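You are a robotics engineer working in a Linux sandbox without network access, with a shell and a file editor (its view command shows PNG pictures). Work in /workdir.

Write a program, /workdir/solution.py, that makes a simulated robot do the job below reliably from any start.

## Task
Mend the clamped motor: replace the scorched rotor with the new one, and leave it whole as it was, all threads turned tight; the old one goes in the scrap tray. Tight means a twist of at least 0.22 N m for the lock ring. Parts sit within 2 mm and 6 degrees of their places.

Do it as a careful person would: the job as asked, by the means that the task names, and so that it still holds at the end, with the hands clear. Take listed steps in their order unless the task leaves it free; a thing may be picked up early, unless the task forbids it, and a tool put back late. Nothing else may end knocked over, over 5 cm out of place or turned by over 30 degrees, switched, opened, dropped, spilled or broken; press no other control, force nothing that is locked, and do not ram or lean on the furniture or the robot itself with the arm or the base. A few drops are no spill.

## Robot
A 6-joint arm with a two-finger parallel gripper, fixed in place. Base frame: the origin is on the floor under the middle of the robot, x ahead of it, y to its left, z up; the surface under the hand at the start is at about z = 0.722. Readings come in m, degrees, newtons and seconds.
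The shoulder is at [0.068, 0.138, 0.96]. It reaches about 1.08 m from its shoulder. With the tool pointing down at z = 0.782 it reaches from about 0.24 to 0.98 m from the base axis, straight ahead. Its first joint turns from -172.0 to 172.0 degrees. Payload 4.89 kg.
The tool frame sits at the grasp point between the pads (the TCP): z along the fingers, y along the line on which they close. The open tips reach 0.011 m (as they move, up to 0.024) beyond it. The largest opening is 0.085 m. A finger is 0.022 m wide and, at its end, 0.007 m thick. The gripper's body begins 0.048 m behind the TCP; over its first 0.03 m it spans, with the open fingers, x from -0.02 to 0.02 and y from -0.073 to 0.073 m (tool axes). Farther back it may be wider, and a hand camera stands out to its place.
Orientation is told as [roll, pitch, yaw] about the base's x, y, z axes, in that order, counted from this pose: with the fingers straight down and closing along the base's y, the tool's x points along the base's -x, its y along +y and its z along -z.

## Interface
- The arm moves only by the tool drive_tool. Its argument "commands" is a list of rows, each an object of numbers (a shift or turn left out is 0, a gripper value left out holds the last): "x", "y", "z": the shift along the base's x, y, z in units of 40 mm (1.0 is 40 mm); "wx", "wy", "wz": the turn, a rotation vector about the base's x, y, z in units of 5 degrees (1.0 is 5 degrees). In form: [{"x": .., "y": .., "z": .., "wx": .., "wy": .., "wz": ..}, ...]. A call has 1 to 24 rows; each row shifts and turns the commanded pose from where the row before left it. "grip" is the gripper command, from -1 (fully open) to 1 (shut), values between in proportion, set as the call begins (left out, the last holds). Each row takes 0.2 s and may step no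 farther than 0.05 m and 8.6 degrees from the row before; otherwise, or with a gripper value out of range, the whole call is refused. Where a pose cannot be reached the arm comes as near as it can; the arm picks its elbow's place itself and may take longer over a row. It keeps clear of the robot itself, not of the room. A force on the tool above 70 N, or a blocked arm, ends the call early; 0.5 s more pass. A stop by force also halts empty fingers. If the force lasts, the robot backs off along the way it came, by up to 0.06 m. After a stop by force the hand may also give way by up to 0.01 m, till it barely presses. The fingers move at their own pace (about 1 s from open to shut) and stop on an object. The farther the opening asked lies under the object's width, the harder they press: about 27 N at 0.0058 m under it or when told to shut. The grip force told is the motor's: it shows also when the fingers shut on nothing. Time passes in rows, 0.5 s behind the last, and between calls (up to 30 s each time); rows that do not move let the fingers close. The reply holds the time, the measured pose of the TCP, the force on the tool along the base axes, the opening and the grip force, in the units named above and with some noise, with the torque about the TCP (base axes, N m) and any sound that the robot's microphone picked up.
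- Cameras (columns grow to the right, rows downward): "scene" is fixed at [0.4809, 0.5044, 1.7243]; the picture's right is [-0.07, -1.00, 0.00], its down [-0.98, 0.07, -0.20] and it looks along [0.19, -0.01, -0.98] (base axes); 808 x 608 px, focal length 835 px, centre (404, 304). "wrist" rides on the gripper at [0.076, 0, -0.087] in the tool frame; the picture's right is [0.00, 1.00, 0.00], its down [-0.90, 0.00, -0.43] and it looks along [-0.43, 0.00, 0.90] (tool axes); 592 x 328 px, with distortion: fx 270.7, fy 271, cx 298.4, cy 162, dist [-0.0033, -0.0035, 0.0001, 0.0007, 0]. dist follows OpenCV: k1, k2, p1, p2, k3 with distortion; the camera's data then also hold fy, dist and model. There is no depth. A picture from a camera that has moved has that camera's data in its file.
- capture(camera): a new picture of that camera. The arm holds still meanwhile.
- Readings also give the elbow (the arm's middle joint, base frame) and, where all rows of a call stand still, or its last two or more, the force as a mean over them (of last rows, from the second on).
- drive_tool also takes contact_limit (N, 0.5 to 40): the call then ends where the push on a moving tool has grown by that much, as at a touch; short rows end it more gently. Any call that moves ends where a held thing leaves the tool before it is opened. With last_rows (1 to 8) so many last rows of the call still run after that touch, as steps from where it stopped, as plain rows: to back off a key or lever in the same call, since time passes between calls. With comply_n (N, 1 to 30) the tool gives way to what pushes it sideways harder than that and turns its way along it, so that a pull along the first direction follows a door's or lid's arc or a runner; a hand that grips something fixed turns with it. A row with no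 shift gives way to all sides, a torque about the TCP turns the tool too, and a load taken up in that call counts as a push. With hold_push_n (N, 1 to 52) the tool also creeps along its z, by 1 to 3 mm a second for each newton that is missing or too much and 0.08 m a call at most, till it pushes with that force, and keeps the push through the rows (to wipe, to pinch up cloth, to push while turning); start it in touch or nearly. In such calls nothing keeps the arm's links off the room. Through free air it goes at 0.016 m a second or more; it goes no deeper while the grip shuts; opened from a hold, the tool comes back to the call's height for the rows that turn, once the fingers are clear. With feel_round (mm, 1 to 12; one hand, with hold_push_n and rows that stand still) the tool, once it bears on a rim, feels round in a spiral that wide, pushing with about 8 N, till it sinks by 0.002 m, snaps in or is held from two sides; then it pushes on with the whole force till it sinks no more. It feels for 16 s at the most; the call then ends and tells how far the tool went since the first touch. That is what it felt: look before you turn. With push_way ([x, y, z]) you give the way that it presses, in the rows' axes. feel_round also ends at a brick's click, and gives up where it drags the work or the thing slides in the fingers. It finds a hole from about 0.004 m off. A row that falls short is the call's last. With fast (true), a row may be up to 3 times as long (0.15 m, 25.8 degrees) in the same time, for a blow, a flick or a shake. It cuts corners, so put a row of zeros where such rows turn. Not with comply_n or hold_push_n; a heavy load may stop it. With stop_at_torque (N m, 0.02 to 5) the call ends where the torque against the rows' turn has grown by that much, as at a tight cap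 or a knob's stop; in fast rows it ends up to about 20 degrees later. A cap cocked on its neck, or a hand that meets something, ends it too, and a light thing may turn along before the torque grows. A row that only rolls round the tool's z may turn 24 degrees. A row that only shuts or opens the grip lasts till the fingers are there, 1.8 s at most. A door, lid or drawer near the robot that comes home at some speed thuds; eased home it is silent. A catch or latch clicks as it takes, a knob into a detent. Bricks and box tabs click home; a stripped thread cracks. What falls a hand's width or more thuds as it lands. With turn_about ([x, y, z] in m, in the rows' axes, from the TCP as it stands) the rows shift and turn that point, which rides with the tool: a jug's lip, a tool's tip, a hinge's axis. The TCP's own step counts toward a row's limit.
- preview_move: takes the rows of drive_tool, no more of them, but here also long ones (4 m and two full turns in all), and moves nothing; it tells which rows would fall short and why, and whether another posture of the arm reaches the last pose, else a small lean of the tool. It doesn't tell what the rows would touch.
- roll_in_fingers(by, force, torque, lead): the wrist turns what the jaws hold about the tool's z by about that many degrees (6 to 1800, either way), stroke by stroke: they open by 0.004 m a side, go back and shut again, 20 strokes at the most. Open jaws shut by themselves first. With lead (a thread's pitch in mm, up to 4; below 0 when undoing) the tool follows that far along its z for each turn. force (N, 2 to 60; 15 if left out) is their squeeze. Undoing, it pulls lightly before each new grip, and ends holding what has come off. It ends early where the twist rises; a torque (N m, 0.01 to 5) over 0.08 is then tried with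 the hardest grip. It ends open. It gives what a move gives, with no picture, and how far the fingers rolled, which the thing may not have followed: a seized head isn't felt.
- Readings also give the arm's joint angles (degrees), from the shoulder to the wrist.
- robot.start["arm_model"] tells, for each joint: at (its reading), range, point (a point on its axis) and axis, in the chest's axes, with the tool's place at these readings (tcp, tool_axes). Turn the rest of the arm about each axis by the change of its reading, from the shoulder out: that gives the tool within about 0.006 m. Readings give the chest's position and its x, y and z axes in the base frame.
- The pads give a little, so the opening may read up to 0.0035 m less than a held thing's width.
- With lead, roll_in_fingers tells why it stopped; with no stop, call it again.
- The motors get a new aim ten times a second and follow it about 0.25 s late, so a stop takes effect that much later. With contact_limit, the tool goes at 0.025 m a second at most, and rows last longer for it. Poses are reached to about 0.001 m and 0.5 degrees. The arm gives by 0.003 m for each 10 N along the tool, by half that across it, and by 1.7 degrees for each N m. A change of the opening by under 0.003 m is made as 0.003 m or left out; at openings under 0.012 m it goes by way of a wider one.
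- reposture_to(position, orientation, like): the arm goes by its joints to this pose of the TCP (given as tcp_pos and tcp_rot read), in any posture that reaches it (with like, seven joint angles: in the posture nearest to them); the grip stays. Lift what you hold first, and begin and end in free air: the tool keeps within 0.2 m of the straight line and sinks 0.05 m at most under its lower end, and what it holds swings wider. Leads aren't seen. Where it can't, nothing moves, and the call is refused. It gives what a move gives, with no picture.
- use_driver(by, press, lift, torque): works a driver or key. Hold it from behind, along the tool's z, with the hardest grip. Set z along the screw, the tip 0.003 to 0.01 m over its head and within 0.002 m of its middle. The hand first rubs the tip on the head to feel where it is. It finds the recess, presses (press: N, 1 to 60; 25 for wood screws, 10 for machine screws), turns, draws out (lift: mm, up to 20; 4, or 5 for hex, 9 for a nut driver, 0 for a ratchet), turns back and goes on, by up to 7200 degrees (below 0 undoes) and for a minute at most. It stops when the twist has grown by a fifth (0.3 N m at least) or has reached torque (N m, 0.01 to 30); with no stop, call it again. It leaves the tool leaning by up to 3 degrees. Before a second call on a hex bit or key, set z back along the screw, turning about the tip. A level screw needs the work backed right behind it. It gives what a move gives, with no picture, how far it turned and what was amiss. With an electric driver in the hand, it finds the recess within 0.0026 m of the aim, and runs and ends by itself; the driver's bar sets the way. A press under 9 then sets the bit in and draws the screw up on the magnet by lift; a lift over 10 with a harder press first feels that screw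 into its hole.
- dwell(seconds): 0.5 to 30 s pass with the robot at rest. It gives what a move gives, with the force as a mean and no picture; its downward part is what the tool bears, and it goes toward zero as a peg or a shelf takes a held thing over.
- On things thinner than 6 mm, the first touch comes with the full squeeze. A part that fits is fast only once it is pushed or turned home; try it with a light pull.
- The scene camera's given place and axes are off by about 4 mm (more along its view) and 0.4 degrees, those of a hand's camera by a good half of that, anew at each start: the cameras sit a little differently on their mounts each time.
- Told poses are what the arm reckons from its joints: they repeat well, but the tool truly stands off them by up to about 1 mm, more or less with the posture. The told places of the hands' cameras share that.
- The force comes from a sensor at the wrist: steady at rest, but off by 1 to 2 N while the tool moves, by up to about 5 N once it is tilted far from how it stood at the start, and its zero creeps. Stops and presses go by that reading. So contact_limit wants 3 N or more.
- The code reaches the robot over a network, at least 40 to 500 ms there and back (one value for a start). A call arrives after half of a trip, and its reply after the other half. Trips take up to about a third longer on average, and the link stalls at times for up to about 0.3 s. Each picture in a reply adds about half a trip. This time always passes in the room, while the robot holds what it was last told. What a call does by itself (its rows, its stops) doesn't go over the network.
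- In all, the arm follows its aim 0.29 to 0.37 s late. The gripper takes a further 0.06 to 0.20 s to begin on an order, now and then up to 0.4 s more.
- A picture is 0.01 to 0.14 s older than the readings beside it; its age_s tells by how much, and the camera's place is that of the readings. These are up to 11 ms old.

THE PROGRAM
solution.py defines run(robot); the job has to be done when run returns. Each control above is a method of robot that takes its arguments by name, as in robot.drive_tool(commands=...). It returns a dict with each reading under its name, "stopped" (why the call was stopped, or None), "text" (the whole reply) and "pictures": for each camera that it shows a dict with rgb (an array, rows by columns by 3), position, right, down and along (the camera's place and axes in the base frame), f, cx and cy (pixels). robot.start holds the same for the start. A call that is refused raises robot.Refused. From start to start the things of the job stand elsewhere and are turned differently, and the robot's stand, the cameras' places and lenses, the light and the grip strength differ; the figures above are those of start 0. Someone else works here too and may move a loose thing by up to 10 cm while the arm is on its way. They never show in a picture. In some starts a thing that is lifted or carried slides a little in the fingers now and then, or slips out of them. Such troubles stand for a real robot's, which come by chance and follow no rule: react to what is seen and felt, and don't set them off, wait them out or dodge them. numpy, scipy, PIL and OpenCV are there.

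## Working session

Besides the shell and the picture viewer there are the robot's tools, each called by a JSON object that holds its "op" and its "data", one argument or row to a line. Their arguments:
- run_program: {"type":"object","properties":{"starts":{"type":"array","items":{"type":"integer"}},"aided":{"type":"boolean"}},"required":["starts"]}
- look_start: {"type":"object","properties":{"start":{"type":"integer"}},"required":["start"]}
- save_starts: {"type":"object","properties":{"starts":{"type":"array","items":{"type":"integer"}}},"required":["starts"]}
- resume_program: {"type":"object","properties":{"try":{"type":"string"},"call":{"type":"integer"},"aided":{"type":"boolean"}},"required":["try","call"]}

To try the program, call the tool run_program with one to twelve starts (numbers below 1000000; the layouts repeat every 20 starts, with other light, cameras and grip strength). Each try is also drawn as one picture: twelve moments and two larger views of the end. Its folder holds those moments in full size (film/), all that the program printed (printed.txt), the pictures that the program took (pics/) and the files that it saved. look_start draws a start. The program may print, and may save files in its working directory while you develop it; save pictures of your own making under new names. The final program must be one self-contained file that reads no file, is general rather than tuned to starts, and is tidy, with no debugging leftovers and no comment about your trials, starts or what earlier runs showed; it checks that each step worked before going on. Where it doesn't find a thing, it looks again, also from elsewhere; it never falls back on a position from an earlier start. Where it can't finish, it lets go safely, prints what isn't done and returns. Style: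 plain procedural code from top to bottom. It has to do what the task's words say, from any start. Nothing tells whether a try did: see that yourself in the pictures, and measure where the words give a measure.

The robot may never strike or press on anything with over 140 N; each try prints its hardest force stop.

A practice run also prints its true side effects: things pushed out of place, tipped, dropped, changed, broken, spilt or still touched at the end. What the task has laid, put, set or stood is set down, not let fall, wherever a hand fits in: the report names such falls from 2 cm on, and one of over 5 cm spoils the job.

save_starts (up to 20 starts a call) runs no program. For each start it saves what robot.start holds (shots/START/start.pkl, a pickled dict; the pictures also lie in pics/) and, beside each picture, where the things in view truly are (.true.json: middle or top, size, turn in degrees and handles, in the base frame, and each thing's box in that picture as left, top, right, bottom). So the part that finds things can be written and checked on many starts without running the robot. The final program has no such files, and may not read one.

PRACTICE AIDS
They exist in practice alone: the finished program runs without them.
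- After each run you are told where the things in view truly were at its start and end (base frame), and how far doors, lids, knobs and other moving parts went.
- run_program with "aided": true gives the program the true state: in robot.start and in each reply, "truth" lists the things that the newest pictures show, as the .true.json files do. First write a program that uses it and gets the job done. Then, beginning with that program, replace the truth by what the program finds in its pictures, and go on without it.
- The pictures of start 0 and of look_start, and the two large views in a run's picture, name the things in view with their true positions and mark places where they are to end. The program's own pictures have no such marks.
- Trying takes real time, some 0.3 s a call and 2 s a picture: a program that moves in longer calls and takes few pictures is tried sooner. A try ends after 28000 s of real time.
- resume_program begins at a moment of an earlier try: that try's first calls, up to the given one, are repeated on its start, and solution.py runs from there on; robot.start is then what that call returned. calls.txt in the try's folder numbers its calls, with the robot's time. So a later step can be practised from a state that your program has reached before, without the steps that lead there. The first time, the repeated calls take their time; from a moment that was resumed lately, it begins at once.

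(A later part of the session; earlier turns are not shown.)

```bash
cd /workdir && cat src/b_motion.py
```

```text
# ---------------------------------------------------------------- moving

# A hand pose is (place of the TCP, yaw, pitch).  The pads always close along a level line; a
# positive pitch leans the hand so that its camera comes up.
DOWN = np.diag([-1.0, 1.0, -1.0])
OPEN = 0.085
job = {}


def hand_turn(yaw, pitch):
    return turned(yaw, pitch) @ DOWN


def tcp():
    return np.array(job["reply"]["tcp_pos"], float)


def tool_turn():
    return Rotation.from_euler("xyz", job["reply"]["tcp_rot"], degrees=True).as_matrix() @ DOWN


def gap():
    return job["reply"]["finger_gap"]


def finger_reach(opening):
    """How far the fingertips stand out beyond the TCP."""
    return np.interp(opening, [0.014, 0.032, 0.042, 0.052, 0.06, 0.07, 0.085],
                     [0.024, 0.0232, 0.022, 0.0204, 0.0188, 0.016, 0.0106])


def aim_from_readings():
    """Takes the measured pose as the commanded one."""
    turn, joints = tool_turn(), job["reply"]["joint angles"]
    wound = joints[0] - joints[-1]
    yaw = wound + (np.degrees(np.arctan2(-turn[0, 1], turn[1, 1])) - wound + 180) % 360 - 180
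    x, _, z = turned(yaw).T @ turn[:, 2]
    job.update(aim=(tcp(), yaw, np.degrees(np.arctan2(-x, -z))), aim_turn=turn)


def rows_through(poses, step, swing=7):
    rows, (place, yaw, pitch), turn = [], job["aim"], job["aim_turn"]
    for goal, goal_yaw, goal_pitch in poses:
        askew = Rotation.from_matrix(turn @ hand_turn(yaw, pitch).T).as_rotvec(degrees=True)
        angle = np.hypot(goal_yaw - yaw, goal_pitch - pitch) + np.linalg.norm(askew)
        count = int(np.ceil(max(np.linalg.norm(goal - place) / step, angle / swing, 1)))
        for share in np.arange(1, count + 1) / count:
            after = (Rotation.from_rotvec(askew * (1 - share), degrees=True).as_matrix()
                     @ hand_turn(yaw + share * (goal_yaw - yaw), pitch + share * (goal_pitch - pitch)))
            spin = Rotation.from_matrix(after @ turn.T).as_rotvec(degrees=True)
            rows.append(dict(zip(("x", "y", "z", "wx", "wy", "wz"),
                                 map(float, [*(goal - place) / count / 0.04, *spin / 5]))))
            turn = after
        place, yaw, pitch = goal, goal_yaw, goal_pitch
    return rows


def set_gap(opening):
    job["reply"] = job["robot"].drive_tool(commands=[{}], grip=float(max(-1, 1 - 2 * opening / OPEN)))


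def check_still_held():
    held = job["held"]
    if held and (gap() < held["gap"] - 0.004 or "left the tool" in str(job["reply"]["stopped"])):
        set_gap(0)
        aim_from_readings()
        job["places"][held["name"]] = dict(centre=tcp(), turn=UPRIGHT, lost=True)
        if abs(gap() - held["gap"]) > 0.004:
            job["held"] = None
        raise RuntimeError(f"the {held['name']} slipped")


def move(*poses, step=0.035, touch=None):
    """Goes through the hand poses.  With touch (N), tells whether something was met on the way."""
    rows = rows_through(poses, step)
    options = {"contact_limit": touch} if touch else {}
    for first in range(0, len(rows), 24):
        job["reply"] = job["robot"].drive_tool(commands=rows[first:first + 24], **options)
        if job["reply"]["stopped"]:
            break
    stopped = job["reply"]["stopped"]
    place, yaw, pitch = poses[-1]
    turn = hand_turn(yaw, pitch)
    short = (np.linalg.norm(tcp() - place) > 0.004
             or Rotation.from_matrix(turn @ tool_turn().T).magnitude() > np.radians(2))
    if stopped or short:
        aim_from_readings()
    else:
        job.update(aim=(place + 0.4 * (tcp() - place), yaw, pitch), aim_turn=turn)
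    check_still_held()
    if touch and "force" in str(stopped):
        return True
    if stopped or np.linalg.norm(tcp() - place) > 0.012:
        raise RuntimeError(f"the arm did not get there ({stopped})")
    if short:
        job["reply"] = job["robot"].drive_tool(commands=rows_through(poses[-1:], step))
        aim_from_readings()
        check_still_held()
    return False


def feel_to(place, yaw, pitch, touch=4):
    """Goes slowly until it touches something; tells whether it did."""
    return move((place, yaw, pitch), touch=touch,
                step=max(0.003, np.linalg.norm(place - job["aim"][0]) / 23))


def rise(height, step=0.035):
    place, yaw, pitch = job["aim"]
    move((place + height * UP, yaw, pitch), step=step)


def route(place, yaw, pitch, inward=0):
    """Up, across above everything on the table, and down; far out, it can cut inward."""
    here, here_yaw, here_pitch = job["aim"]
    if apart(here, place) < 0.006 and abs(yaw - here_yaw) + abs(pitch - here_pitch) < 10:
        return [(place, yaw, pitch)]
    held = job["held"]
    hanging = held and "rotor" in held["name"] and abs(held["angle"] + min(here_pitch, pitch)) < 70
    cruise = TABLE + (0.215 if hanging else 0.165)
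    start, end = (np.array([*point[:2] * (1 - inward * (np.hypot(*point[:2]) > 0.9)), cruise])
                  for point in (here, place))
    poses = [(start, here_yaw, here_pitch)] * int(here[2] < cruise - 0.005)
    return poses + [(end, yaw, pitch)] * int(place[2] < cruise) + [(place, yaw, pitch)]


def reachable(place, yaw, pitch):
    """A route to this hand pose that the arm can follow, or None."""
    far = max(np.hypot(*place[:2]), np.hypot(*job["aim"][0][:2])) > 0.9
    for inward in (0, 0.08) if far else (0,):
        poses = route(place, yaw, pitch, inward)
        rows = rows_through(poses, step=0.15, swing=25)
        if "every row" in job["robot"].preview_move(commands=rows[:24])["text"]:
            return poses
    return None


def travel(place, yaw=0, pitch=0):
    move(*(reachable(place, yaw, pitch) or route(place, yaw, pitch)))


def roll(by, force, lead, **limit):
    job["reply"] = job["robot"].roll_in_fingers(by=by, force=force, lead=lead, **limit)
    aim_from_readings()
    return str(job["reply"]["stopped"] or "")


def look(camera="wrist"):
    view = make_view(job["robot"].capture(camera=camera)["pictures"][camera])
    return remounted(view, job["mount"]) if camera == "wrist" else view


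# ---------------------------------------------------------------- keeping clear

def block(centre, top, radius=0, half=(0, 0), turn=UPRIGHT):
    """An upright block with rounded corners that stands on the table."""
    return (*centre[:2], *turn[:2, 0], *half, radius, TABLE + top)


def beside(points, blocks):
    """The level distance from each point to each block."""
    x, y, cos, sin, half_x, half_y, radius, _ = np.transpose(blocks)
    x, y = points[..., :1] - x, points[..., 1:2] - y
    along, across = abs(x * cos + y * sin) - half_x, abs(y * cos - x * sin) - half_y
    return np.hypot(along.clip(0), across.clip(0)) - radius


def floors():
    """The clamp's plate and body, the stand's plate and the tray's bottom."""
    turn, tray = job["clamp"], job["places"]["tray"]
    return [block(job["motor"], 0.006, 0, (0.041, 0.055), turn),
            block(job["motor"], 0.033, 0, (0.03, 0.033), turn),
            block(job["stand"], 0.004, 0, (0.03, 0.03), turn),
            block(tray["centre"], 0.004, 0, (0.0695, 0.0445), tray["turn"])]


def floor_under(point):
    tops = np.array(floors())[beside(point, floors()) <= 0, -1]
    return np.array([*point[:2], tops.max(initial=TABLE)])


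def obstacles(*but):
    """The known things as blocks."""
    things = floors()[:3] + job["bumps"] + [
        block(job["motor"], 0.03, 0, (0.02, 0.042), job["clamp"]),
        block(job["motor"], 0.078, 0.022), block(job["stand"], 0.04, 0.015)]
    for name, pose in job["places"].items():
        centre, turn = pose["centre"], pose["turn"]
        if name in but or pose.get("lost"):
            continue
        if name == "tray":
            walls = [(0.068, 0), (-0.068, 0), (0, 0.043), (0, -0.043)]
            things += floors()[3:] + [block(centre + turn @ [x, y, 0], 0.024, 0.002,
                                            (0.068 * (x == 0), 0.043 * (y == 0)), turn)
                                      for x, y in walls]
            continue
        part = PARTS[name]
        half_height = part["foot"] if name in RINGS and abs(turn[2, 2]) > 0.97 else part["radius"]
        for along in np.linspace(-0.062, 0.023, 7) if "rotor" in name else [0]:
            point = centre + along * turn[:, 2]
            things.append(block(point, point[2] - TABLE + half_height, part["radius"]))
    return np.array(things)


def hand_balls(place, turn, opening):
    """The hand as a set of balls, the fingers' first: their middles and their radii."""
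    half, tip = opening / 2, finger_reach(opening)
    balls = []
    for side in (-1, 1):
        balls += [(x, side * (half + 0.004), tip - 0.004, 0.004) for x in (-0.007, 0, 0.007)]
        balls += [(x, side * (half + 0.007), tip - 0.016, 0.007) for x in (-0.004, 0.004)]
        balls += [(0, side * (half + 0.011), tip - 0.032, 0.013),
                  (0, side * (half + 0.018), tip - 0.053, 0.017), (0, side * 0.052, -0.065, 0.022)]
    balls = np.array(balls + [(0, 0, -0.08, 0.035), (0, 0, -0.13, 0.045), (0, 0, -0.19, 0.05),
                              (0.076, 0, -0.095, 0.03)])
    return place + balls[:, :3] @ turn.T, balls[:, 3]


def clearance(place, yaw, pitch, opening, things):
    """The least distance between the hand and the things."""
    centres, radii = hand_balls(place, hand_turn(yaw, pitch), opening)
    above = centres[:, 2:] - things[:, -1]
    return (np.hypot(beside(centres, things).clip(0), above.clip(0)) - radii[:, None]).min()


def roomiest(name, poses, need=-1, but=()):
    """Of hand poses in the order of preference, the one that has room and is in reach, or None."""
    things = obstacles(name, *but)
    room = np.array([min(clearance(*pose, PARTS[name]["width"] + 0.014, things), 0.008)
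                     for pose in poses])
    for i in np.argsort(-room, kind="stable")[:40]:
        if room[i] > need and reachable(*poses[i]):
            return poses[i]
    return None


def free_spots(name, margin=0):
    """Bare places on the table on the near side of the motor, the nearest first."""
    x, y = np.meshgrid(np.arange(-0.3, -0.1, 0.0125), np.arange(-0.25, 0.251, 0.0125))
    spots = np.column_stack([x.ravel(), y.ravel(), 0 * x.ravel()]) + job["motor"]
    around = np.vstack([circle(radius, 0) for radius in (6, 20, 35, 50)]) / 1000
    bare = sample(job["survey"]["masks"]["bare"], project(job["survey"], spots[:, None] + around))
    room = beside(spots, obstacles(name)).min(1)
    spots = spots[(bare.min(1) > 0.5) & (room > PARTS[name]["radius"] + 0.03 + margin)]
    return spots[np.argsort([apart(spot, job["motor"]) for spot in spots])]


# ---------------------------------------------------------------- finding things

def outlooks(around, *cameras):
    """Views of the table with the hand at one place after another, the nearest to around first."""
    x, y, _ = job.get("motor", BENCH_MIDDLE)
    places = [np.array([ahead, min(y + aside, 0.6), TABLE + 0.26])
              for ahead in (x + 0.05, x - 0.1, x - 0.25) for aside in (0, 0.17, -0.17)]
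    for place in sorted(places, key=lambda place: apart(place, around)):
        if reachable(place, 0, 0):
            travel(place)
            yield from map(look, cameras)


def on_the_bench(spot):
    """Whether a place is on the open table, short of the leaflet behind the motor."""
    return -0.38 < spot[0] - job["motor"][0] < 0.15 and apart(spot, job["motor"]) < 0.5


def find(name, height, around, edge):
    """Finds something that stands level at a known height."""
    for view in chain([look("scene")], outlooks(around, "wrist", "scene")):
        poses = [fit([view], name, np.array([*spot[:2], height]), turned(yaw), level(0.02),
                     [25 * UP] * (name == "tray"))
                 for spot in blobs(view, name, height)[:6]
                 if name != "rotor top" or (on_the_bench(spot) and apart(spot, around) > 0.05)
                 for yaw in ((0, 45, 90, 135) if name == "tray" else (0,))]
        poses = [pose for pose in poses if pose["colour"] > 0.8 and pose["edge"] > edge]
        if poses:
            return best(poses)
    raise RuntimeError(f"the {name} was not found")


def seat_of(name):
    return job["motor"] + PARTS[name]["seat"] * UP


def seats_of(name):
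    return [seat_of(name)] + [job["stand"] + STAND_SEAT * UP] * (name == "new rotor")


def seated(name, pose):
    return np.linalg.norm(pose["centre"] - seat_of(name)) < 0.0025


def measure(views, name, guess):
    """The pose of a part near guess, or None.  Poses of rest are preferred to odd ones."""
    spots = [[spot for spot in blobs(view, name, guess[2])
              if apart(spot, guess) < PARTS[name]["radius"] + 0.025][:1] for view in views]
    centres = [guess] + [crossing(views, sum(spots, []))] if all(spots) else [guess]
    poses = [at_rest(views, name, floor_under(centre))
             for centre in centres if centre[2] < TABLE + 0.06]
    poses += [on_axis(views, name, seat) for seat in seats_of(name) if apart(seat, guess) < 0.03]
    if all(spots) and TABLE < centres[1][2] < TABLE + 0.13:
        odd = anyhow(views, name, centres[1])
        poses.append(dict(odd, score=odd["score"] - 0.2))
    edge, colour = PARTS[name]["sure"]
    poses = [pose for pose in poses if pose["edge"] > edge and pose["colour"] > colour]
    if not poses:
        return None
    pose = best(poses)
    if (name == "spacer" and pose["turn"][2, 2] < 0
            or name == "sensor ring" and not chips_on_top(views, pose)):
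        pose["turn"] = pose["turn"] @ DOWN
    return pose


def neighbours(name, centre):
    """The rings that are parked near a place, the nearest first."""
    near = [(apart(pose["centre"], centre), other) for other, pose in job["places"].items()
            if other in RINGS and other != name and not pose.get("lost")
            and apart(pose["centre"], job["motor"]) > 0.03]
    return [other for distance, other in sorted(near) if distance < 0.1]


def inspect(name, guess):
    """Measures a part, and the rings near it, from two sides; None if it is not there."""
    place, things = guess + 0.11 * UP, obstacles(name)
    if min(clearance(place, yaw, 0, OPEN, things) for yaw in range(-90, 91, 45)) < 0.015:
        place[2] = max(place[2], TABLE + 0.165)
    yaws = sorted((90, 0, -90), key=lambda yaw: apart(place - 0.076 * turned(yaw)[:, 0],
                                                      job["motor"]) < 0.07)
    views = []
    for yaw in islice((yaw for yaw in yaws if reachable(place, yaw, 0)), 2):
        travel(place, yaw)
        views.append(look())
    pose = measure(views, name, guess) if len(views) == 2 else None
    for other in neighbours(name, guess):
        known = job["places"][other]
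        seen = fit(views, other, known["centre"], known["turn"], level(0.02)) if pose else None
        if seen and seen["edge"] > 1.0 and seen["colour"] > 0.5:
            known["centre"] = seen["centre"]
    return pose


def glimpses(view, name):
    """The places at which the hand's camera seems to show a part, the likeliest first."""
    centres, radii = hand_balls(tcp(), tool_turn(), OPEN)
    twins = [pose["centre"] for other, pose in job["places"].items()
             if "rotor" in name and "rotor" in other and other != name]

    def hidden(spot, by, reach):
        ray = (spot - view["eye"]) / np.linalg.norm(spot - view["eye"])
        return (np.linalg.norm(np.cross(by - view["eye"], ray), axis=1) < reach).any()

    def amid_table(spot):
        bare = sample(view["masks"]["bare"], project(view, spot + circle(45, 0)[None] / 1000))
        return bare.mean() > 0.25 or apart(spot, job["motor"]) < 0.07

    spots = [spot for spot in blobs(view, name, TABLE + 0.01)
             if on_the_bench(spot) and amid_table(spot)
             and not hidden(spot, centres[:-1], radii[:-1] + 0.004)
             and not (twins and hidden(spot, np.array(twins), 0.012))]
    poses = [at_rest([view], name, floor_under(spot)) for spot in spots[:8]]
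    edge, colour = PARTS[name]["sure"]
    return [pose["centre"] for pose in sorted(poses, key=lambda pose: -pose["score"])
            if pose["edge"] > 0.75 * edge and pose["colour"] > 0.75 * colour][:2]


def hints(name, last):
    """Places where a lost part may be, the likeliest first."""
    yield from (seat for seat in seats_of(name) if apart(seat, last) < 0.06)
    travel(np.array([min(last[0], job["motor"][0]), min(last[1], 0.6), TABLE + 0.22]))
    for view in chain([look()], outlooks(last, "wrist")):
        yield from glimpses(view, name) + seats_of(name)


def search(name):
    """Looks for a part that is not where it was left."""
    job["places"][name]["lost"] = True
    set_gap(OPEN)
    tried = []
    for hint in hints(name, job["places"][name]["centre"]):
        if all(np.linalg.norm(hint - other) > 0.012 for other in tried):
            tried.append(hint)
            pose = inspect(name, hint)
            if pose:
                return pose
    raise RuntimeError(f"the {name} was not found")


def grip_pose(name, centre, yaw, pitch=0, pad=None):
    """The hand pose that has the point centre at pad: (across the pad, in from its tip)."""
    across, depth = pad or (0, PARTS[name]["depth"])
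    inside = [across, 0, finger_reach(PARTS[name]["width"]) - depth]
    return centre - hand_turn(yaw, pitch) @ inside, yaw, pitch


def grip_from_above(name, centre):
    yaws = sorted(range(-120, 121, 15), key=abs)
    return roomiest(name, [grip_pose(name, centre, yaw) for yaw in yaws])


def confirm(name, pose):
    """Hovers over a part that should stand upright here and measures it; None if it is not there."""
    in_motor = apart(pose["centre"], job["motor"]) < 0.005
    grip = grip_pose(name, pose["centre"], 0) if in_motor else grip_from_above(name, pose["centre"])
    opening = PARTS[name]["width"] + 0.014
    if not in_motor and (grip is None or clearance(*grip, opening, obstacles(name)) < 0.002):
        return None
    if abs(gap() - opening) > 0.003:
        set_gap(opening)
    travel(grip[0] + 0.035 * UP, grip[1])
    found = fit([look()], "rotor top" if "rotor" in name else name, pose["centre"],
                shifts=level(0.006 if in_motor else 0.012))
    edge, colour = (0.85, 0.7) if "rotor" in name else (1.0, 0.45) if in_motor else (1.2, 0.6)
    if found["edge"] < edge or found["colour"] < colour:
        return None
    if in_motor and apart(found["centre"], job["motor"]) > 0.0022:
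        return None
    return dict(centre=(pose if in_motor else found)["centre"], turn=UPRIGHT, seen=found["centre"])


def locate(name):
    """The pose of a part, freshly seen."""
    pose = job["places"][name]
    found = not pose.get("lost") and yaw_and_tilt(pose)[1] < 1 and confirm(name, pose)
    if not found:
        found = search(name)
        if yaw_and_tilt(found)[1] < 1:
            found = confirm(name, found) or found
    job["places"][name] = found
    return found
```

```bash
cd /workdir && cat src/c_job.py
```

```text
# ---------------------------------------------------------------- handling

def held_pose():
    """The held part as the hand's camera sees it: how far it has shifted and swung in the fingers."""
    held, axes = job["held"], tool_turn()
    view = dict(look(), jaws=axes[:, 1] / (gap() / 2))
    centre, turn = tcp() + axes @ held["centre"], axes @ held["turn"]
    way, reach = (turn[:, 2], 0.022) if "rotor" in held["name"] else (axes[:, 0], 0.009)
    seen = fit([view], held["name"], centre, turn, [0.001 * axes[:, 1], reach * way], [15 * axes[:, 1]])
    swing = Rotation.from_matrix(seen["turn"] @ turn.T).as_rotvec(degrees=True)
    return np.array([(seen["centre"] - centre) @ way, swing @ axes[:, 1]])


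def take_hold(name, centre, tilt):
    """Notes how the part lies in the shut fingers."""
    inside = tool_turn().T @ (centre - tcp())
    angle = tilt - job["aim"][2]
    job["bumps"] = []
    job["held"] = dict(name=name, centre=inside * [1, 0, 1], angle=angle, gap=gap(),
                       turn=DOWN @ turned(0, angle))
    if name in RINGS:
        job["held"]["at first"] = held_pose()


def lift():
    """Draws the held part straight up, slowly while it is on a shaft or in a bore."""
    name, (place, yaw, pitch) = job["held"]["name"], job["aim"]
    if min(apart(place, job["motor"]), apart(place, job["stand"])) > 0.045:
        return rise(0.02, step=0.01)
    clear = TABLE + (0.19 if "rotor" in name else 0.16)
    if feel_to(np.array([*place[:2], max(clear, place[2] + 0.01)]), yaw, pitch, touch=15):
        job["held"] = None
        raise RuntimeError(f"the {name} is stuck")


def pick(name, centre, tilt, grip):
    """Takes a part whose axis has this tilt in the plane of the hand's pitch."""
    if grip is None:
        raise RuntimeError(f"the {name} is out of reach")
    place, yaw, pitch = grip
    width = PARTS[name]["width"]
    if abs(gap() - width - 0.014) > 0.003:
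        set_gap(width + 0.014)
    if apart(place, tcp()) > 0.002 or abs(yaw - job["aim"][1]) + abs(pitch - job["aim"][2]) > 2:
        travel(place + 0.035 * UP, yaw, pitch)
    if feel_to(place, yaw, pitch) and tcp()[2] > place[2] + 0.002:
        job["places"][name]["lost"] = True
        tips = [tcp() + tool_turn() @ [0, side * (gap() / 2 + 0.004), finger_reach(gap())]
                for side in (-1, 1)]
        job["bumps"] += [block(tip, tip[2] - TABLE, 0.002) for tip in tips]
        raise RuntimeError(f"the fingers met something on the way to the {name}")
    set_gap(0)
    least = 0.003 if tilt and "rotor" in name else width - 0.003
    if not least < gap() < width + (0.007 if tilt else 0.003):
        job["places"][name]["lost"] = True
        raise RuntimeError(f"the fingers did not get the {name}")
    take_hold(name, centre, tilt)
    lift()


def holding_pose(centre, yaw, tilt):
    """The hand pose that brings the held part's middle to centre, with its axis at this tilt."""
    pitch = tilt - job["held"]["angle"]
    return centre - hand_turn(yaw, pitch) @ job["held"]["centre"], yaw, pitch


def release(centre, turn):
    name = job["held"]["name"]
    job["held"] = None
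    job["places"][name] = dict(centre=centre, turn=turn)
    set_gap(gap() + 0.014)
    rise(0.035, step=0.01)


def set_down(tilt=0, margin=0):
    """Puts the held part on a free place of the table, with its axis at this tilt."""
    name = job["held"]["name"]
    height = PARTS[name]["radius" if abs(tilt) == 90 else "foot"]
    simple = tilt == 0 and abs(job["held"]["angle"]) < 5
    for tries_left in (2, 1, 0):
        spots = free_spots(name, margin if simple else 0.04 if "rotor" in name else 0.02)
        spots = [spot for spot in spots if simple or spot[0] < job["motor"][0] - 0.14]
        pose = roomiest(name, [holding_pose(spot + height * UP, yaw, tilt) for spot in spots[:40]
                               for yaw in ((0,) if simple else (90, -90))], need=0)
        if pose is None:
            raise RuntimeError(f"there is no room to put the {name} down")
        place, yaw, pitch = pose
        centre = place + hand_turn(yaw, pitch) @ job["held"]["centre"]
        travel(place + 0.04 * UP, yaw, pitch)
        feel_to(place - 0.012 * UP, yaw, pitch)
        if tcp()[2] < place[2] + 0.0075 or not tries_left:
            return release(centre, turned(yaw, tilt))
        job["bumps"].append(block(centre, 0.024, 0.03))


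def quarter_turn_pad(height, next_height):
    """Where on the pads a part can be held with the fingertips off the table at -30 and at 60."""
    across, depth = np.meshgrid(np.arange(-8, 8.1, 0.5) / 1000, np.arange(1, 6.1, 0.5) / 1000)
    before = height - 0.866 * depth - 0.5 * (0.011 - across)
    after = next_height - 0.5 * depth - 0.866 * (0.011 + across)
    merit = 5 * np.minimum(before, 0.0012) + np.minimum(after, 0.0012) + 0.1 * depth - 0.05 * abs(across)
    return across.flat[merit.argmax()], depth.flat[merit.argmax()]


def make_room(name, centre):
    """Parks the ring that is nearest to a part elsewhere; tells whether it did."""
    for other in neighbours(name, centre)[:1]:
        pose = locate(other)
        if "seen" in pose and apart(pose["centre"], centre) < 0.07:
            pick(other, pose["centre"], 0, grip_pose(other, pose["centre"], job["aim"][1]))
            set_down(margin=0.02)
            return True
    return False


def tilt_toward(pose, yaw):
    """How far a part's axis leans along this direction."""
    x, _, z = turned(yaw).T @ pose["turn"][:, 2]
    return np.degrees(np.arctan2(x, z))


def square_to(name, tilt):
    """The nearest tilt at which a part can lie on the table."""
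    return np.copysign(90, tilt) if "rotor" in name else 90 * round(tilt / 90)


def awkward_grips(name, pose, lowest, pitch):
    """Hand poses round a part in any attitude that keep the fingertips above a height."""
    yaw, tilt = yaw_and_tilt(pose)
    flat = name in RINGS and abs(tilt - 90) > 80
    yaws = range(-120, 121, 15) if flat else [yaw + half for half in (0, -180, 180, -360)]
    yaws = [yaw for yaw in sorted(yaws, key=abs)
            if -30 <= pitch + square_to(name, tilt_toward(pose, yaw)) - tilt_toward(pose, yaw) <= 60]
    grips = []
    for along in (0.03, 0.02, 0.04, 0.05, -0.004, -0.022, 0.069) if "rotor" in name else [0]:
        point = pose["centre"] - along * pose["turn"][:, 2]
        below = point[2] - max(lowest, floor_under(point)[2] + 0.0015)
        depth = (below - 0.004 * abs(np.sin(np.radians(pitch)))) / np.cos(np.radians(pitch))
        pad = (-0.007 * np.sign(pitch), min(depth, 0.005))
        if below > (-0.001 if flat else 0.002):
            grips += [grip_pose(name, point, yaw, pitch, pad) for yaw in yaws]
    return grips


def rearrange(name, pose):
    """Takes a part that lies awkwardly and puts it down squarely where the hand has room."""
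    choices = [awkward_grips(name, pose, TABLE + lowest, pitch)
               for lowest in (0, 0.0075) for pitch in (0, 20, -20, 40)]
    middle = pose["centre"] - ROTOR_MIDDLE * ("rotor" in name) * pose["turn"][:, 2]
    for need in (0.004, 0.001, -0.002, -0.005):
        grip = next(filter(None, (roomiest(name, grips, need) for grips in choices)), None)
        if grip:
            tilt = tilt_toward(pose, grip[1])
            pick(name, pose["centre"], tilt, grip)
            return set_down(square_to(name, tilt))
        if need == 0.001 and make_room(name, middle):
            return None
    raise RuntimeError(f"the {name} is out of reach")


def turn_up(name, pose):
    """Turns a ring that lies on its side or upside down a quarter turn toward upright."""
    part = PARTS[name]
    yaw, tilt = yaw_and_tilt(pose)
    if abs(tilt - 90) < 15:
        tilt, heights, yaws = -90, (part["radius"], part["foot"]), [yaw - 180, yaw + 180]
    else:
        tilt, heights, yaws = -180, (part["foot"], part["radius"]), range(-120, 121, 30)
    centre = np.array([*pose["centre"][:2], TABLE + heights[0]])
    grips = [grip_pose(name, centre, yaw, -30, quarter_turn_pad(*heights)) for yaw in yaws]
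    flat = np.dot(pose["turn"][:, 2], turned(grips[0][1], tilt)[:, 2]) > 0.96
    grip = flat and abs(pose["centre"][2] - centre[2]) < 0.004 and roomiest(name, grips, need=0.004)
    if not grip:
        return rearrange(name, pose)
    pick(name, centre, tilt, grip)
    set_down(tilt + 90)


def in_tray(pose):
    tray = job["places"]["tray"]
    ends = [pose["centre"] + along * pose["turn"][:, 2] - tray["centre"] for along in (-0.0715, 0.0325)]
    return all((abs(end @ tray["turn"]) < [0.069, 0.044, 0.014]).all() for end in ends)


def pick_lying_rotor(name, pose):
    """Takes the rotor from the table with the hand leaning; tells whether there was room for that."""
    yaw, tilt = yaw_and_tilt(pose)
    if abs(tilt - 90) > 8 or pose["centre"][2] > TABLE + 0.0125:
        return False
    centre = np.array([*pose["centre"][:2], TABLE + PARTS[name]["radius"]])
    if name == "old rotor":
        point, pitch, pad = centre - 0.02 * turned(yaw)[:, 0], 45, (-0.002, 0.003)
    else:
        point, pitch, pad = centre, 60, (-0.0025, 0.002)
    grip = roomiest(name, [grip_pose(name, point, yaw + turns, pitch, pad) for turns in (0, 360, -360)], 0.004)
    if grip:
        pick(name, centre, 90, grip)
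    return bool(grip)


def fetch(name, pose):
    """Ends holding the part so that it can be put in upright or, the old rotor, laid flat."""
    for _ in range(8):
        centre, tilt = pose["centre"], yaw_and_tilt(pose)[1]
        if name == "old rotor" and tilt < 15:
            grips = [grip_pose(name, centre, yaw, -45, (0.0096, 0.0014))
                     for yaw in (0, 30, -30, 60, -60)]
            return pick(name, centre, 0, roomiest(name, grips))
        in_place = min(apart(centre, seat) for seat in seats_of(name)) < 0.005
        lies_free = beside(centre, obstacles(name)).min() > PARTS[name]["radius"] + 0.002
        if "seen" in pose and (in_place or lies_free):
            return pick(name, centre, 0, grip_pose(name, centre, job["aim"][1]))
        if name == "new rotor" and tilt < 15:
            return pick(name, centre, 0, grip_from_above(name, centre))
        if name in RINGS and tilt > 75:
            turn_up(name, pose)
        elif "rotor" in name and pick_lying_rotor(name, pose):
            return None
        else:
            rearrange(name, pose)
        job["places"][name]["lost"] = True
        pose = locate(name)
    raise RuntimeError(f"the {name} could not be set upright")


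def check_hold(first_try):
    """Makes sure that a ring has not shifted in the fingers, and allows for it if a rotor has."""
    held = job["held"]
    shift, swing = held_pose() - held.get("at first", 0)
    if held["name"] in RINGS:
        if abs(shift) > 0.0015 or abs(np.radians(swing)) * PARTS[held["name"]]["radius"] > 0.0022:
            raise RuntimeError(f"the {held['name']} has shifted in the fingers")
        return
    if abs(shift) > 0.003:
        held["centre"] = held["centre"] + shift * held["turn"][:, 2]
    if abs(swing) > (8 if first_try else 1.5):
        held.update(angle=held["angle"] + swing, turn=DOWN @ turned(0, held["angle"] + swing))


def insert(seat, play):
    """Lowers the held part to within play of its seat, trying a little to each side if it catches."""
    name = job["held"]["name"]
    entry = TABLE + PARTS[name]["foot"] + (0.095 if "rotor" in name else SHAFT_TOP + 0.008) - seat[2]
    travel(*holding_pose(seat + (entry + 0.015 * ("rotor" in name)) * UP, 0, 0))
    for count, (x, y) in enumerate([(0, 0), (0, 0), (1, 0), (-1, 0), (0, 1), (0, -1), (2, 0), (-2, 0),
                                    (1, 1), (-1, -1), (1, -1), (-1, 1), (3, 0), (-3, 0)]):
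        check_hold(count == 0)
        place, yaw, pitch = holding_pose(seat + [0.0011 * x, 0.0011 * y, 0], 0, 0)
        move((place + entry * UP, yaw, pitch), step=0.008)
        feel_to(place - 0.004 * UP, yaw, pitch, touch=3.5)
        if tcp()[2] < place[2] + play:
            return
        move((np.array([*tcp()[:2], place[2] + entry]), yaw, pitch), step=0.008)
    raise RuntimeError(f"the {name} does not go in")


def let_go():
    """Puts away whatever is held and takes the hand up."""
    held = job["held"]
    if held and "rotor" in held["name"] and abs(held["angle"]) < 20:
        insert(job["stand"] + STAND_SEAT * UP, 0.012)
        release(job["stand"] + STAND_SEAT * UP, UPRIGHT)
    elif held:
        set_down(square_to(held["name"], held["angle"] + job["aim"][2] * (held["name"] in RINGS)))
        job["places"][held["name"]]["lost"] = True
    elif gap() < 0.06:
        set_gap(gap() + 0.014)
    rise(max(0.0, TABLE + 0.165 - job["aim"][0][2]), step=0.015)


def lower_and_open():
    """Lowers whatever could not be put away until it touches, and lets go of it there."""
    place, yaw, pitch = job["aim"]
    if job["held"]:
        feel_to(np.array([*place[:2], TABLE + 0.01]), yaw, pitch)
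        release(tcp(), UPRIGHT)


# ---------------------------------------------------------------- the steps of the job

def calibrated(views, top, mount):
    """The top of the motor and the camera's mounting with which all the views agree."""
    pixels = []
    for view in (remounted(view, mount) for view in views):
        ray = (top - view["eye"]) / np.linalg.norm(top - view["eye"])
        seen = fit([view], "motor", top, shifts=[*level(0.006), 0.006 * ray])
        if seen["edge"] < 1.2 or seen["colour"] < 0.55:
            raise RuntimeError("the motor was not where it had seemed")
        pixels.append(project(view, seen["centre"]))

    def misfit(values):
        errors = [project(remounted(view, values[2:]), top + [*values[:2], 0]) - pixel
                  for view, pixel in zip(views, pixels)]
        return np.concatenate([np.ravel(errors) / 0.25, values[2:5] / 0.002, values[5:] / 0.2])

    solution = least_squares(misfit, np.zeros(8), x_scale=[0.001] * 5 + [0.1] * 3)
    if abs(solution.fun).max() > 8:
        raise RuntimeError("the views of the motor do not agree")
    return top + [*solution.x[:2], 0], solution.x[2:]


def measure_motor():
    """Finds the motor's axis and, from views all round it, how the hand's camera really sits."""
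    job["mount"] = np.zeros(6)
    set_gap(OPEN)
    top = find("motor", TABLE + BELL_TOP, BENCH_MIDDLE, 1.5)["centre"]
    views = []
    for back, height, yaw in ((0.2, 0.18, 0), (0, 0.13, 0), (0, 0.045, -120), (0, 0.045, 120),
                              (0, 0.045, 0), (0, 0.005, 0)):
        move((top + [-back, 0, height], yaw, 0))
        views.append(look())
        if height > 0.1:
            seen = fit(views[-1:], "motor", top, shifts=level(0.025))
            if seen["edge"] < 1.2 or seen["colour"] < 0.55:
                raise RuntimeError("the motor was not where it had seemed")
            top = seen["centre"]
    top, job["mount"] = calibrated(views, *calibrated(views, top, job["mount"]))
    job["motor"] = top - BELL_TOP * UP
    views = [remounted(view, job["mount"]) for view in views[:2]]
    job["survey"] = views[0]
    job["clamp"] = fit(views, "clamp", job["motor"] + 0.003 * UP, swings=[90 * UP])["turn"]
    job["places"] = {name: dict(centre=seat_of(name), turn=UPRIGHT) for name in PARTS}
    travel(top + [-0.15, 0, 0.1])


def find_tray():
    job["places"]["tray"] = find("tray", TABLE + 0.012, job["motor"], 1.5)


def find_new_rotor():
    rough = find("rotor top", TABLE + STAND_SEAT, job["motor"], 1.0)["centre"]
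    travel(rough + 0.12 * UP)
    pose = fit([look()], "rotor top", rough, shifts=level(0.025))
    if pose["edge"] < 0.85 or pose["colour"] < 0.7:
        raise RuntimeError("the new rotor was not where it had seemed")
    job["places"]["new rotor"] = pose
    job["stand"] = pose["centre"] - STAND_SEAT * UP


def on_thread(pose):
    """Whether the lock ring sits squarely on the motor, screwed down or not."""
    return (apart(pose["centre"], job["motor"]) < 0.003 and yaw_and_tilt(pose)[1] < 8
            and pose["centre"][2] < seat_of("lock ring")[2] + PARTS["lock ring"]["play"])


def reach_round_ring(pose):
    set_gap(PARTS["lock ring"]["width"] + 0.014)
    place, yaw, pitch = grip_pose("lock ring", np.array([*job["motor"][:2], pose["centre"][2]]), 0)
    travel(place + 0.035 * UP)
    if feel_to(place, yaw, pitch):
        raise RuntimeError("the fingers met something on the way to the lock ring")


def unscrew(pose):
    """Undoes the lock ring and ends holding it."""
    reach_round_ring(pose)
    job["places"]["lock ring"]["lost"] = True
    for _ in range(4):
        if "come off" in roll(-1800, 30, -1.0):
            take_hold("lock ring", tcp() + 0.0168 * tool_turn()[:, 2], 0)
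            lift()
            return move((job["aim"][0], 0, 0))
    raise RuntimeError("the lock ring does not come off")


def parked(name, pose):
    """Whether a ring stands upright on the open table."""
    room = beside(pose["centre"], obstacles(name)).min()
    return "seen" in pose and room > PARTS[name]["radius"] + 0.02


def take_off(name):
    for _ in range(3):
        pose = locate(name)
        if parked(name, pose):
            return
        if name == "lock ring" and on_thread(pose):
            job.setdefault("ring when tight", pose.get("seen", pose["centre"]))
            unscrew(pose)
        else:
            fetch(name, pose)
        set_down()
    raise RuntimeError(f"the {name} could not be parked")


def tray_seen(colour):
    """Measures the tray again from where the hand is; tells whether that much of it shows."""
    tray = job["places"]["tray"]
    seen = fit([look()], "tray", tray["centre"], tray["turn"], level(0.02), [12 * UP])
    if seen["edge"] > 0.9 and seen["colour"] > colour:
        job["places"]["tray"] = seen
    return job["places"]["tray"] is seen


def pose_in_tray():
    """The hand pose that lays the held rotor along the middle of the tray."""
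    tray = job["places"]["tray"]
    along = np.degrees(np.arctan2(tray["turn"][1, 0], tray["turn"][0, 0])) % 180
    outward = np.degrees(np.arctan2(tray["centre"][1], tray["centre"][0]))
    yaws = [(abs(off) + 0.2 * abs((along + half - outward) % 360 - 180), along + half + off)
            for half in (0, -180, 180, -360) for off in (0, -10, 10, -20, 20)]
    poses = [holding_pose(tray["centre"] + 0.003 * UP + ROTOR_MIDDLE * turned(yaw)[:, 0], yaw, 90)
             for _, yaw in sorted(yaws) if -175 < yaw - outward + 10 < 175]
    pose = roomiest("old rotor", poses, but=["tray"])
    if pose is None:
        raise RuntimeError("the tray is out of reach")
    return pose


def scrap(name):
    pose = locate(name)
    if in_tray(pose):
        return
    fetch(name, pose)
    for _ in range(4):
        place, yaw, pitch = pose_in_tray()
        travel(place + turned(yaw) @ [0.08, 0, 0.13], yaw, pitch)
        if tray_seen(0.5):
            place, yaw, pitch = pose_in_tray()
            move((place + 0.13 * UP, yaw, pitch), (place + 0.07 * UP, yaw, pitch))
            feel_to(place - 0.01 * UP, yaw, pitch)
            centre = tcp() + tool_turn() @ job["held"]["centre"]
            if tray_seen(0.35) and in_tray(dict(centre=centre, turn=turned(yaw, 90))):
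                break
            rise(0.13)
        find_tray()
    else:
        raise RuntimeError("the rotor could not be brought into the tray")
    release(np.array([*centre[:2], TABLE + 0.014]), turned(yaw, 90))
    rise(0.04)
    laid = job["places"][name]
    seen = fit([look()], name, laid["centre"], laid["turn"], level(0.015), [15 * UP])
    if not (seen["edge"] > 0.9 and seen["colour"] > 0.5 and in_tray(seen)):
        raise RuntimeError("the old rotor was not seen in the tray")
    job["places"][name] = seen


def put_on(name):
    pose = locate(name)
    if not seated(name, pose):
        fetch(name, pose)
        insert(seat_of(name), PARTS[name]["play"])
        release(seat_of(name), UPRIGHT)
        if not seated(name, locate(name)):
            raise RuntimeError(f"the {name} is not on its seat")


def screw_on(name):
    pose = locate(name)
    if on_thread(pose):
        reach_round_ring(pose)
    else:
        fetch(name, pose)
        insert(seat_of(name), PARTS[name]["play"])
    job["held"] = None
    job["places"][name] = dict(centre=seat_of(name), turn=UPRIGHT)
    stop = ""
    for _ in range(4):
        stop = stop or roll(1800, 15, 1.0, torque=0.35)
    rise(0.035, step=0.01)
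    pose = locate(name)
    if not ("torque" in stop and seated(name, pose)
            and apart(pose.get("seen", pose["centre"]), job["ring when tight"]) < 0.0009):
        take_off(name)
        raise RuntimeError("the lock ring did not come tight on its seat")


def run(robot):
    job.update(robot=robot, reply=robot.dwell(seconds=0.5), held=None, bumps=[], places={})
    aim_from_readings()
    steps = [("find the motor", measure_motor), ("find the scrap tray", find_tray),
             ("find the new rotor", find_new_rotor)]
    steps += [(f"take off the {name}", take_off, name) for name in RINGS]
    steps += [("lay the old rotor in the tray", scrap, "old rotor")]
    steps += [(f"put in the {name}", put_on, name) for name in ["new rotor"] + RINGS[:0:-1]]
    steps += [("screw the lock ring tight", screw_on, "lock ring")]
    failures = 0
    while steps and failures < 8:
        text, step, *names = steps[0]
        try:
            if failures:
                let_go()
                for name in RINGS:
                    if name not in names and job["places"].get(name, {}).get("lost"):
                        locate(name)
            step(*names)
            steps, failures = steps[1:], 0
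        except (RuntimeError, robot.Refused) as trouble:
            print(f"Trouble trying to {text}: {trouble}.")
            failures += 1
    for last_step in (let_go, lower_and_open, lambda: rise(0.08)):
        try:
            last_step()
        except (RuntimeError, robot.Refused) as trouble:
            print(f"Trouble taking the hand away: {trouble}.")
    print("Not done: " + "; ".join(step[0] for step in steps) + "." if steps else "The motor is mended.")
```

```bash
cd /workdir && cat dev/tail.py && cat dev/build.sh && cat dev/ed.py && ls
```

```text
# ---- dev harness
import pickle, time, traceback, os, sys
FAULT = dict(p=0.45, tumble=0.35, most=4, only=None, seed=1)
_run, _fit = run, fit
def dlog(*a):
    with open('log.txt', 'a') as f: _print(*a, file=f)
NMS = {'lock ring':'lock ring','end bell':'end bell','sensor ring':'sensor ring','spacer':'rotor spacer','old rotor':'scorched rotor','new rotor':'new rotor','motor':'end bell','tray':'scrap tray'}
class Proxy:
    def __init__(s, r):
        s.r=r; s.Refused=r.Refused; s.start=r.start; s.n=0; s.truth=[]; s.calls=0; s.seen=[]; s.faults=0; s.plan=None; s.prints=[]
        s.rng=np.random.default_rng(int(1e4*abs(sum(r.start['tcp_pos'])))+FAULT.get('seed',0))
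    def __getattr__(s, k):
        def f(**kw):
            st=[fr.name for fr in traceback.extract_stack() if fr.filename.endswith('solution.py') and fr.name not in('f','run','<genexpr>','<module>','wrapped')]
            r=inject(s,kw,st) if k=='drive_tool' and job.get('held') else None
            r=r or getattr(s.r,k)(**kw); s.calls+=1
            if k=='capture':
                s.n+=1; s.truth=r.get('truth',[])
                pickle.dump(dict(job['reply'],pictures=r['pictures'],truth=s.truth,mount=job.get('mount'),stack=st,held=job.get('held'),motor=job.get('motor'),stand=job.get('stand'),places=job.get('places'),clamp=job.get('clamp')),open('%03d.pkl'%s.n,'wb'))
                dlog('  PIC',s.n,kw['camera'],'/'.join(st))
            elif k=='preview_move':
                if 'every' not in r['text']: dlog('  PRE',r['text'][:110])
            else: dlog('%d'%s.calls,'/'.join(st),'t=%.0f'%r['time_s'],r['tcp_pos'],r['tcp_rot'],'F',r['wrist_force'],'gap',r['finger_gap'],(r['stopped'] or '')[:70],[l for l in r['text'].split('\n') if l.startswith(('heard','fingers r'))] or '')
            return r
        return f
def inject(s,kw,st):
    h=job['held']
    if not any(h is x for x in s.seen):
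        s.seen.append(h); s.plan=None
        if s.faults<FAULT['most'] and not (FAULT['only'] and h['name'] not in FAULT['only']) and st[0]!='let_go' and 'turn_up' not in st and 'rearrange' not in st and (st[0],h['name']) not in s.seen and s.rng.random()<FAULT['p']:
            s.plan='feel_to' if 'feel_to' in st and s.rng.random()<.25 else 'travel'
    if not s.plan or s.plan not in st: return None
    s.plan=None; s.seen.append((st[0],h['name'])); s.faults+=1
    rows=kw['commands']; i=int(s.rng.integers(0,len(rows)+1)); r=None; tumble=s.rng.random()<FAULT['tumble'] and 'rotor' not in h['name']
    if i: r=s.r.drive_tool(commands=rows[:i]); s.calls+=1
    rest=rows[i:i+int(s.rng.integers(1,4))] or [{}]
    if tumble and r and r['tcp_pos'][2]>.8 and apart(r['tcp_pos'],job['motor'])>.03:
        a=s.rng.uniform(.5,1.6)*s.rng.choice([-1,1]); r=s.r.drive_tool(commands=[dict(wy=float(a))]*8); s.calls+=1; rest=[{}]
    if r and r['stopped']: return r
    s.r.drive_tool(commands=rest,grip=float(1-2*(h['gap']+.012)/.085)); s.r.dwell(seconds=1.0); s.calls+=2
    r=dict(s.r.drive_tool(commands=[{}],grip=1.0),stopped='INJECTED: the held thing left the tool')
    dlog('FAULT',h['name'],st[0],'row',i,'of',len(rows),'tumble',tumble,r['tcp_pos']); return r
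def fit(views,name,centre,*a,**k):
    p=_fit(views,name,centre,*a,**k); R=job['robot']; e=''
    who=traceback.extract_stack()[-2].name
    if who in('<listcomp>','<genexpr>','inspect','find','search','calibrated','on_axis','measure_motor'): return p
    for t in R.truth:
        if 'centre' in t and (t['name']==NMS.get(name) or name=='rotor top' and 'rotor'==t['name'][-5:] and apart(t['centre'],centre)<.03):
            c=np.array(t['centre'])+(.0195*p['turn'][:,2] if 'rotor' in name else .012*UP if name=='motor' else 0); e='err %s ttilt %s'%(np.round(1e3*(p['centre']-c),1).tolist(),t.get('tilt'))
    dlog('    FIT',who,name,'edge %.2f col %.2f'%(p['edge'],p['colour']),np.round(p['centre'],4).tolist(),'tilt %.1f'%yaw_and_tilt(p)[1],e); return p
def traced(fn):
    def wrapped(*a,**k):
        r=fn(*a,**k)
        T=a and [(t['centre'],t.get('tilt')) for t in job['robot'].truth if 'centre' in t and t['name']==NMS.get(a[0])]
        if isinstance(r,dict):
            c=r['centre']-.0195*r['turn'][:,2]*('rotor' in a[0])
            dlog('    RES',fn.__name__,a[0],np.round(c,4).tolist(),'yaw/tilt',np.round(yaw_and_tilt(r)).tolist(),'edge %.2f col %.2f'%(r.get('edge',0),r.get('colour',0)),'true',T)
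        else: dlog('    RES',fn.__name__,a[:1],r if r is None else np.round(r,4).tolist(),*(['at',np.round(a[1],3).tolist(),'true',T] if a else []))
        return r
    return wrapped
find,inspect,held_pose=map(traced,(find,inspect,held_pose))
_print=print
def print(*a,**k):
    dlog('PRINT',*a)
    if not a[0].startswith('Trouble'): _print(a[0][:60])
def run(robot):
    _run(Proxy(robot)); dlog('MOUNT',job['mount'].tolist(),np.array(job.get('motor')).tolist())
#!/bin/sh
cd /workdir && cat src/a_vision.py src/b_motion.py src/c_job.py "$@" > solution.py && python3 -c "import ast;ast.parse(open('solution.py').read())" && wc -l solution.py
def sub(path, pairs):
    s=open(path).read()
    for a,b in pairs:
        assert s.count(a)==1,(path,s.count(a),a)
        s=s.replace(a,b)
    open(path,'w').write(s)
def between(path,start,end,new):
    s=open(path).read(); a=s.index(start); b=s.index(end,a) if end else len(s)
    open(path,'w').write(s[:a]+new+s[b:])
A,B,C='/workdir/src/a_vision.py','/workdir/src/b_motion.py','/workdir/src/c_job.py'
a.png
b.png
c.png
dev
lst.py
m0.png
m12.png
m16.png
m4.png
m8.png
pics
runs
shots
solution.py
src
src_022
start0
v.png
v2.png
v3.png
v4.png
v5.png
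v6.png
z.py
z1.png
z2.png
z3.png
```

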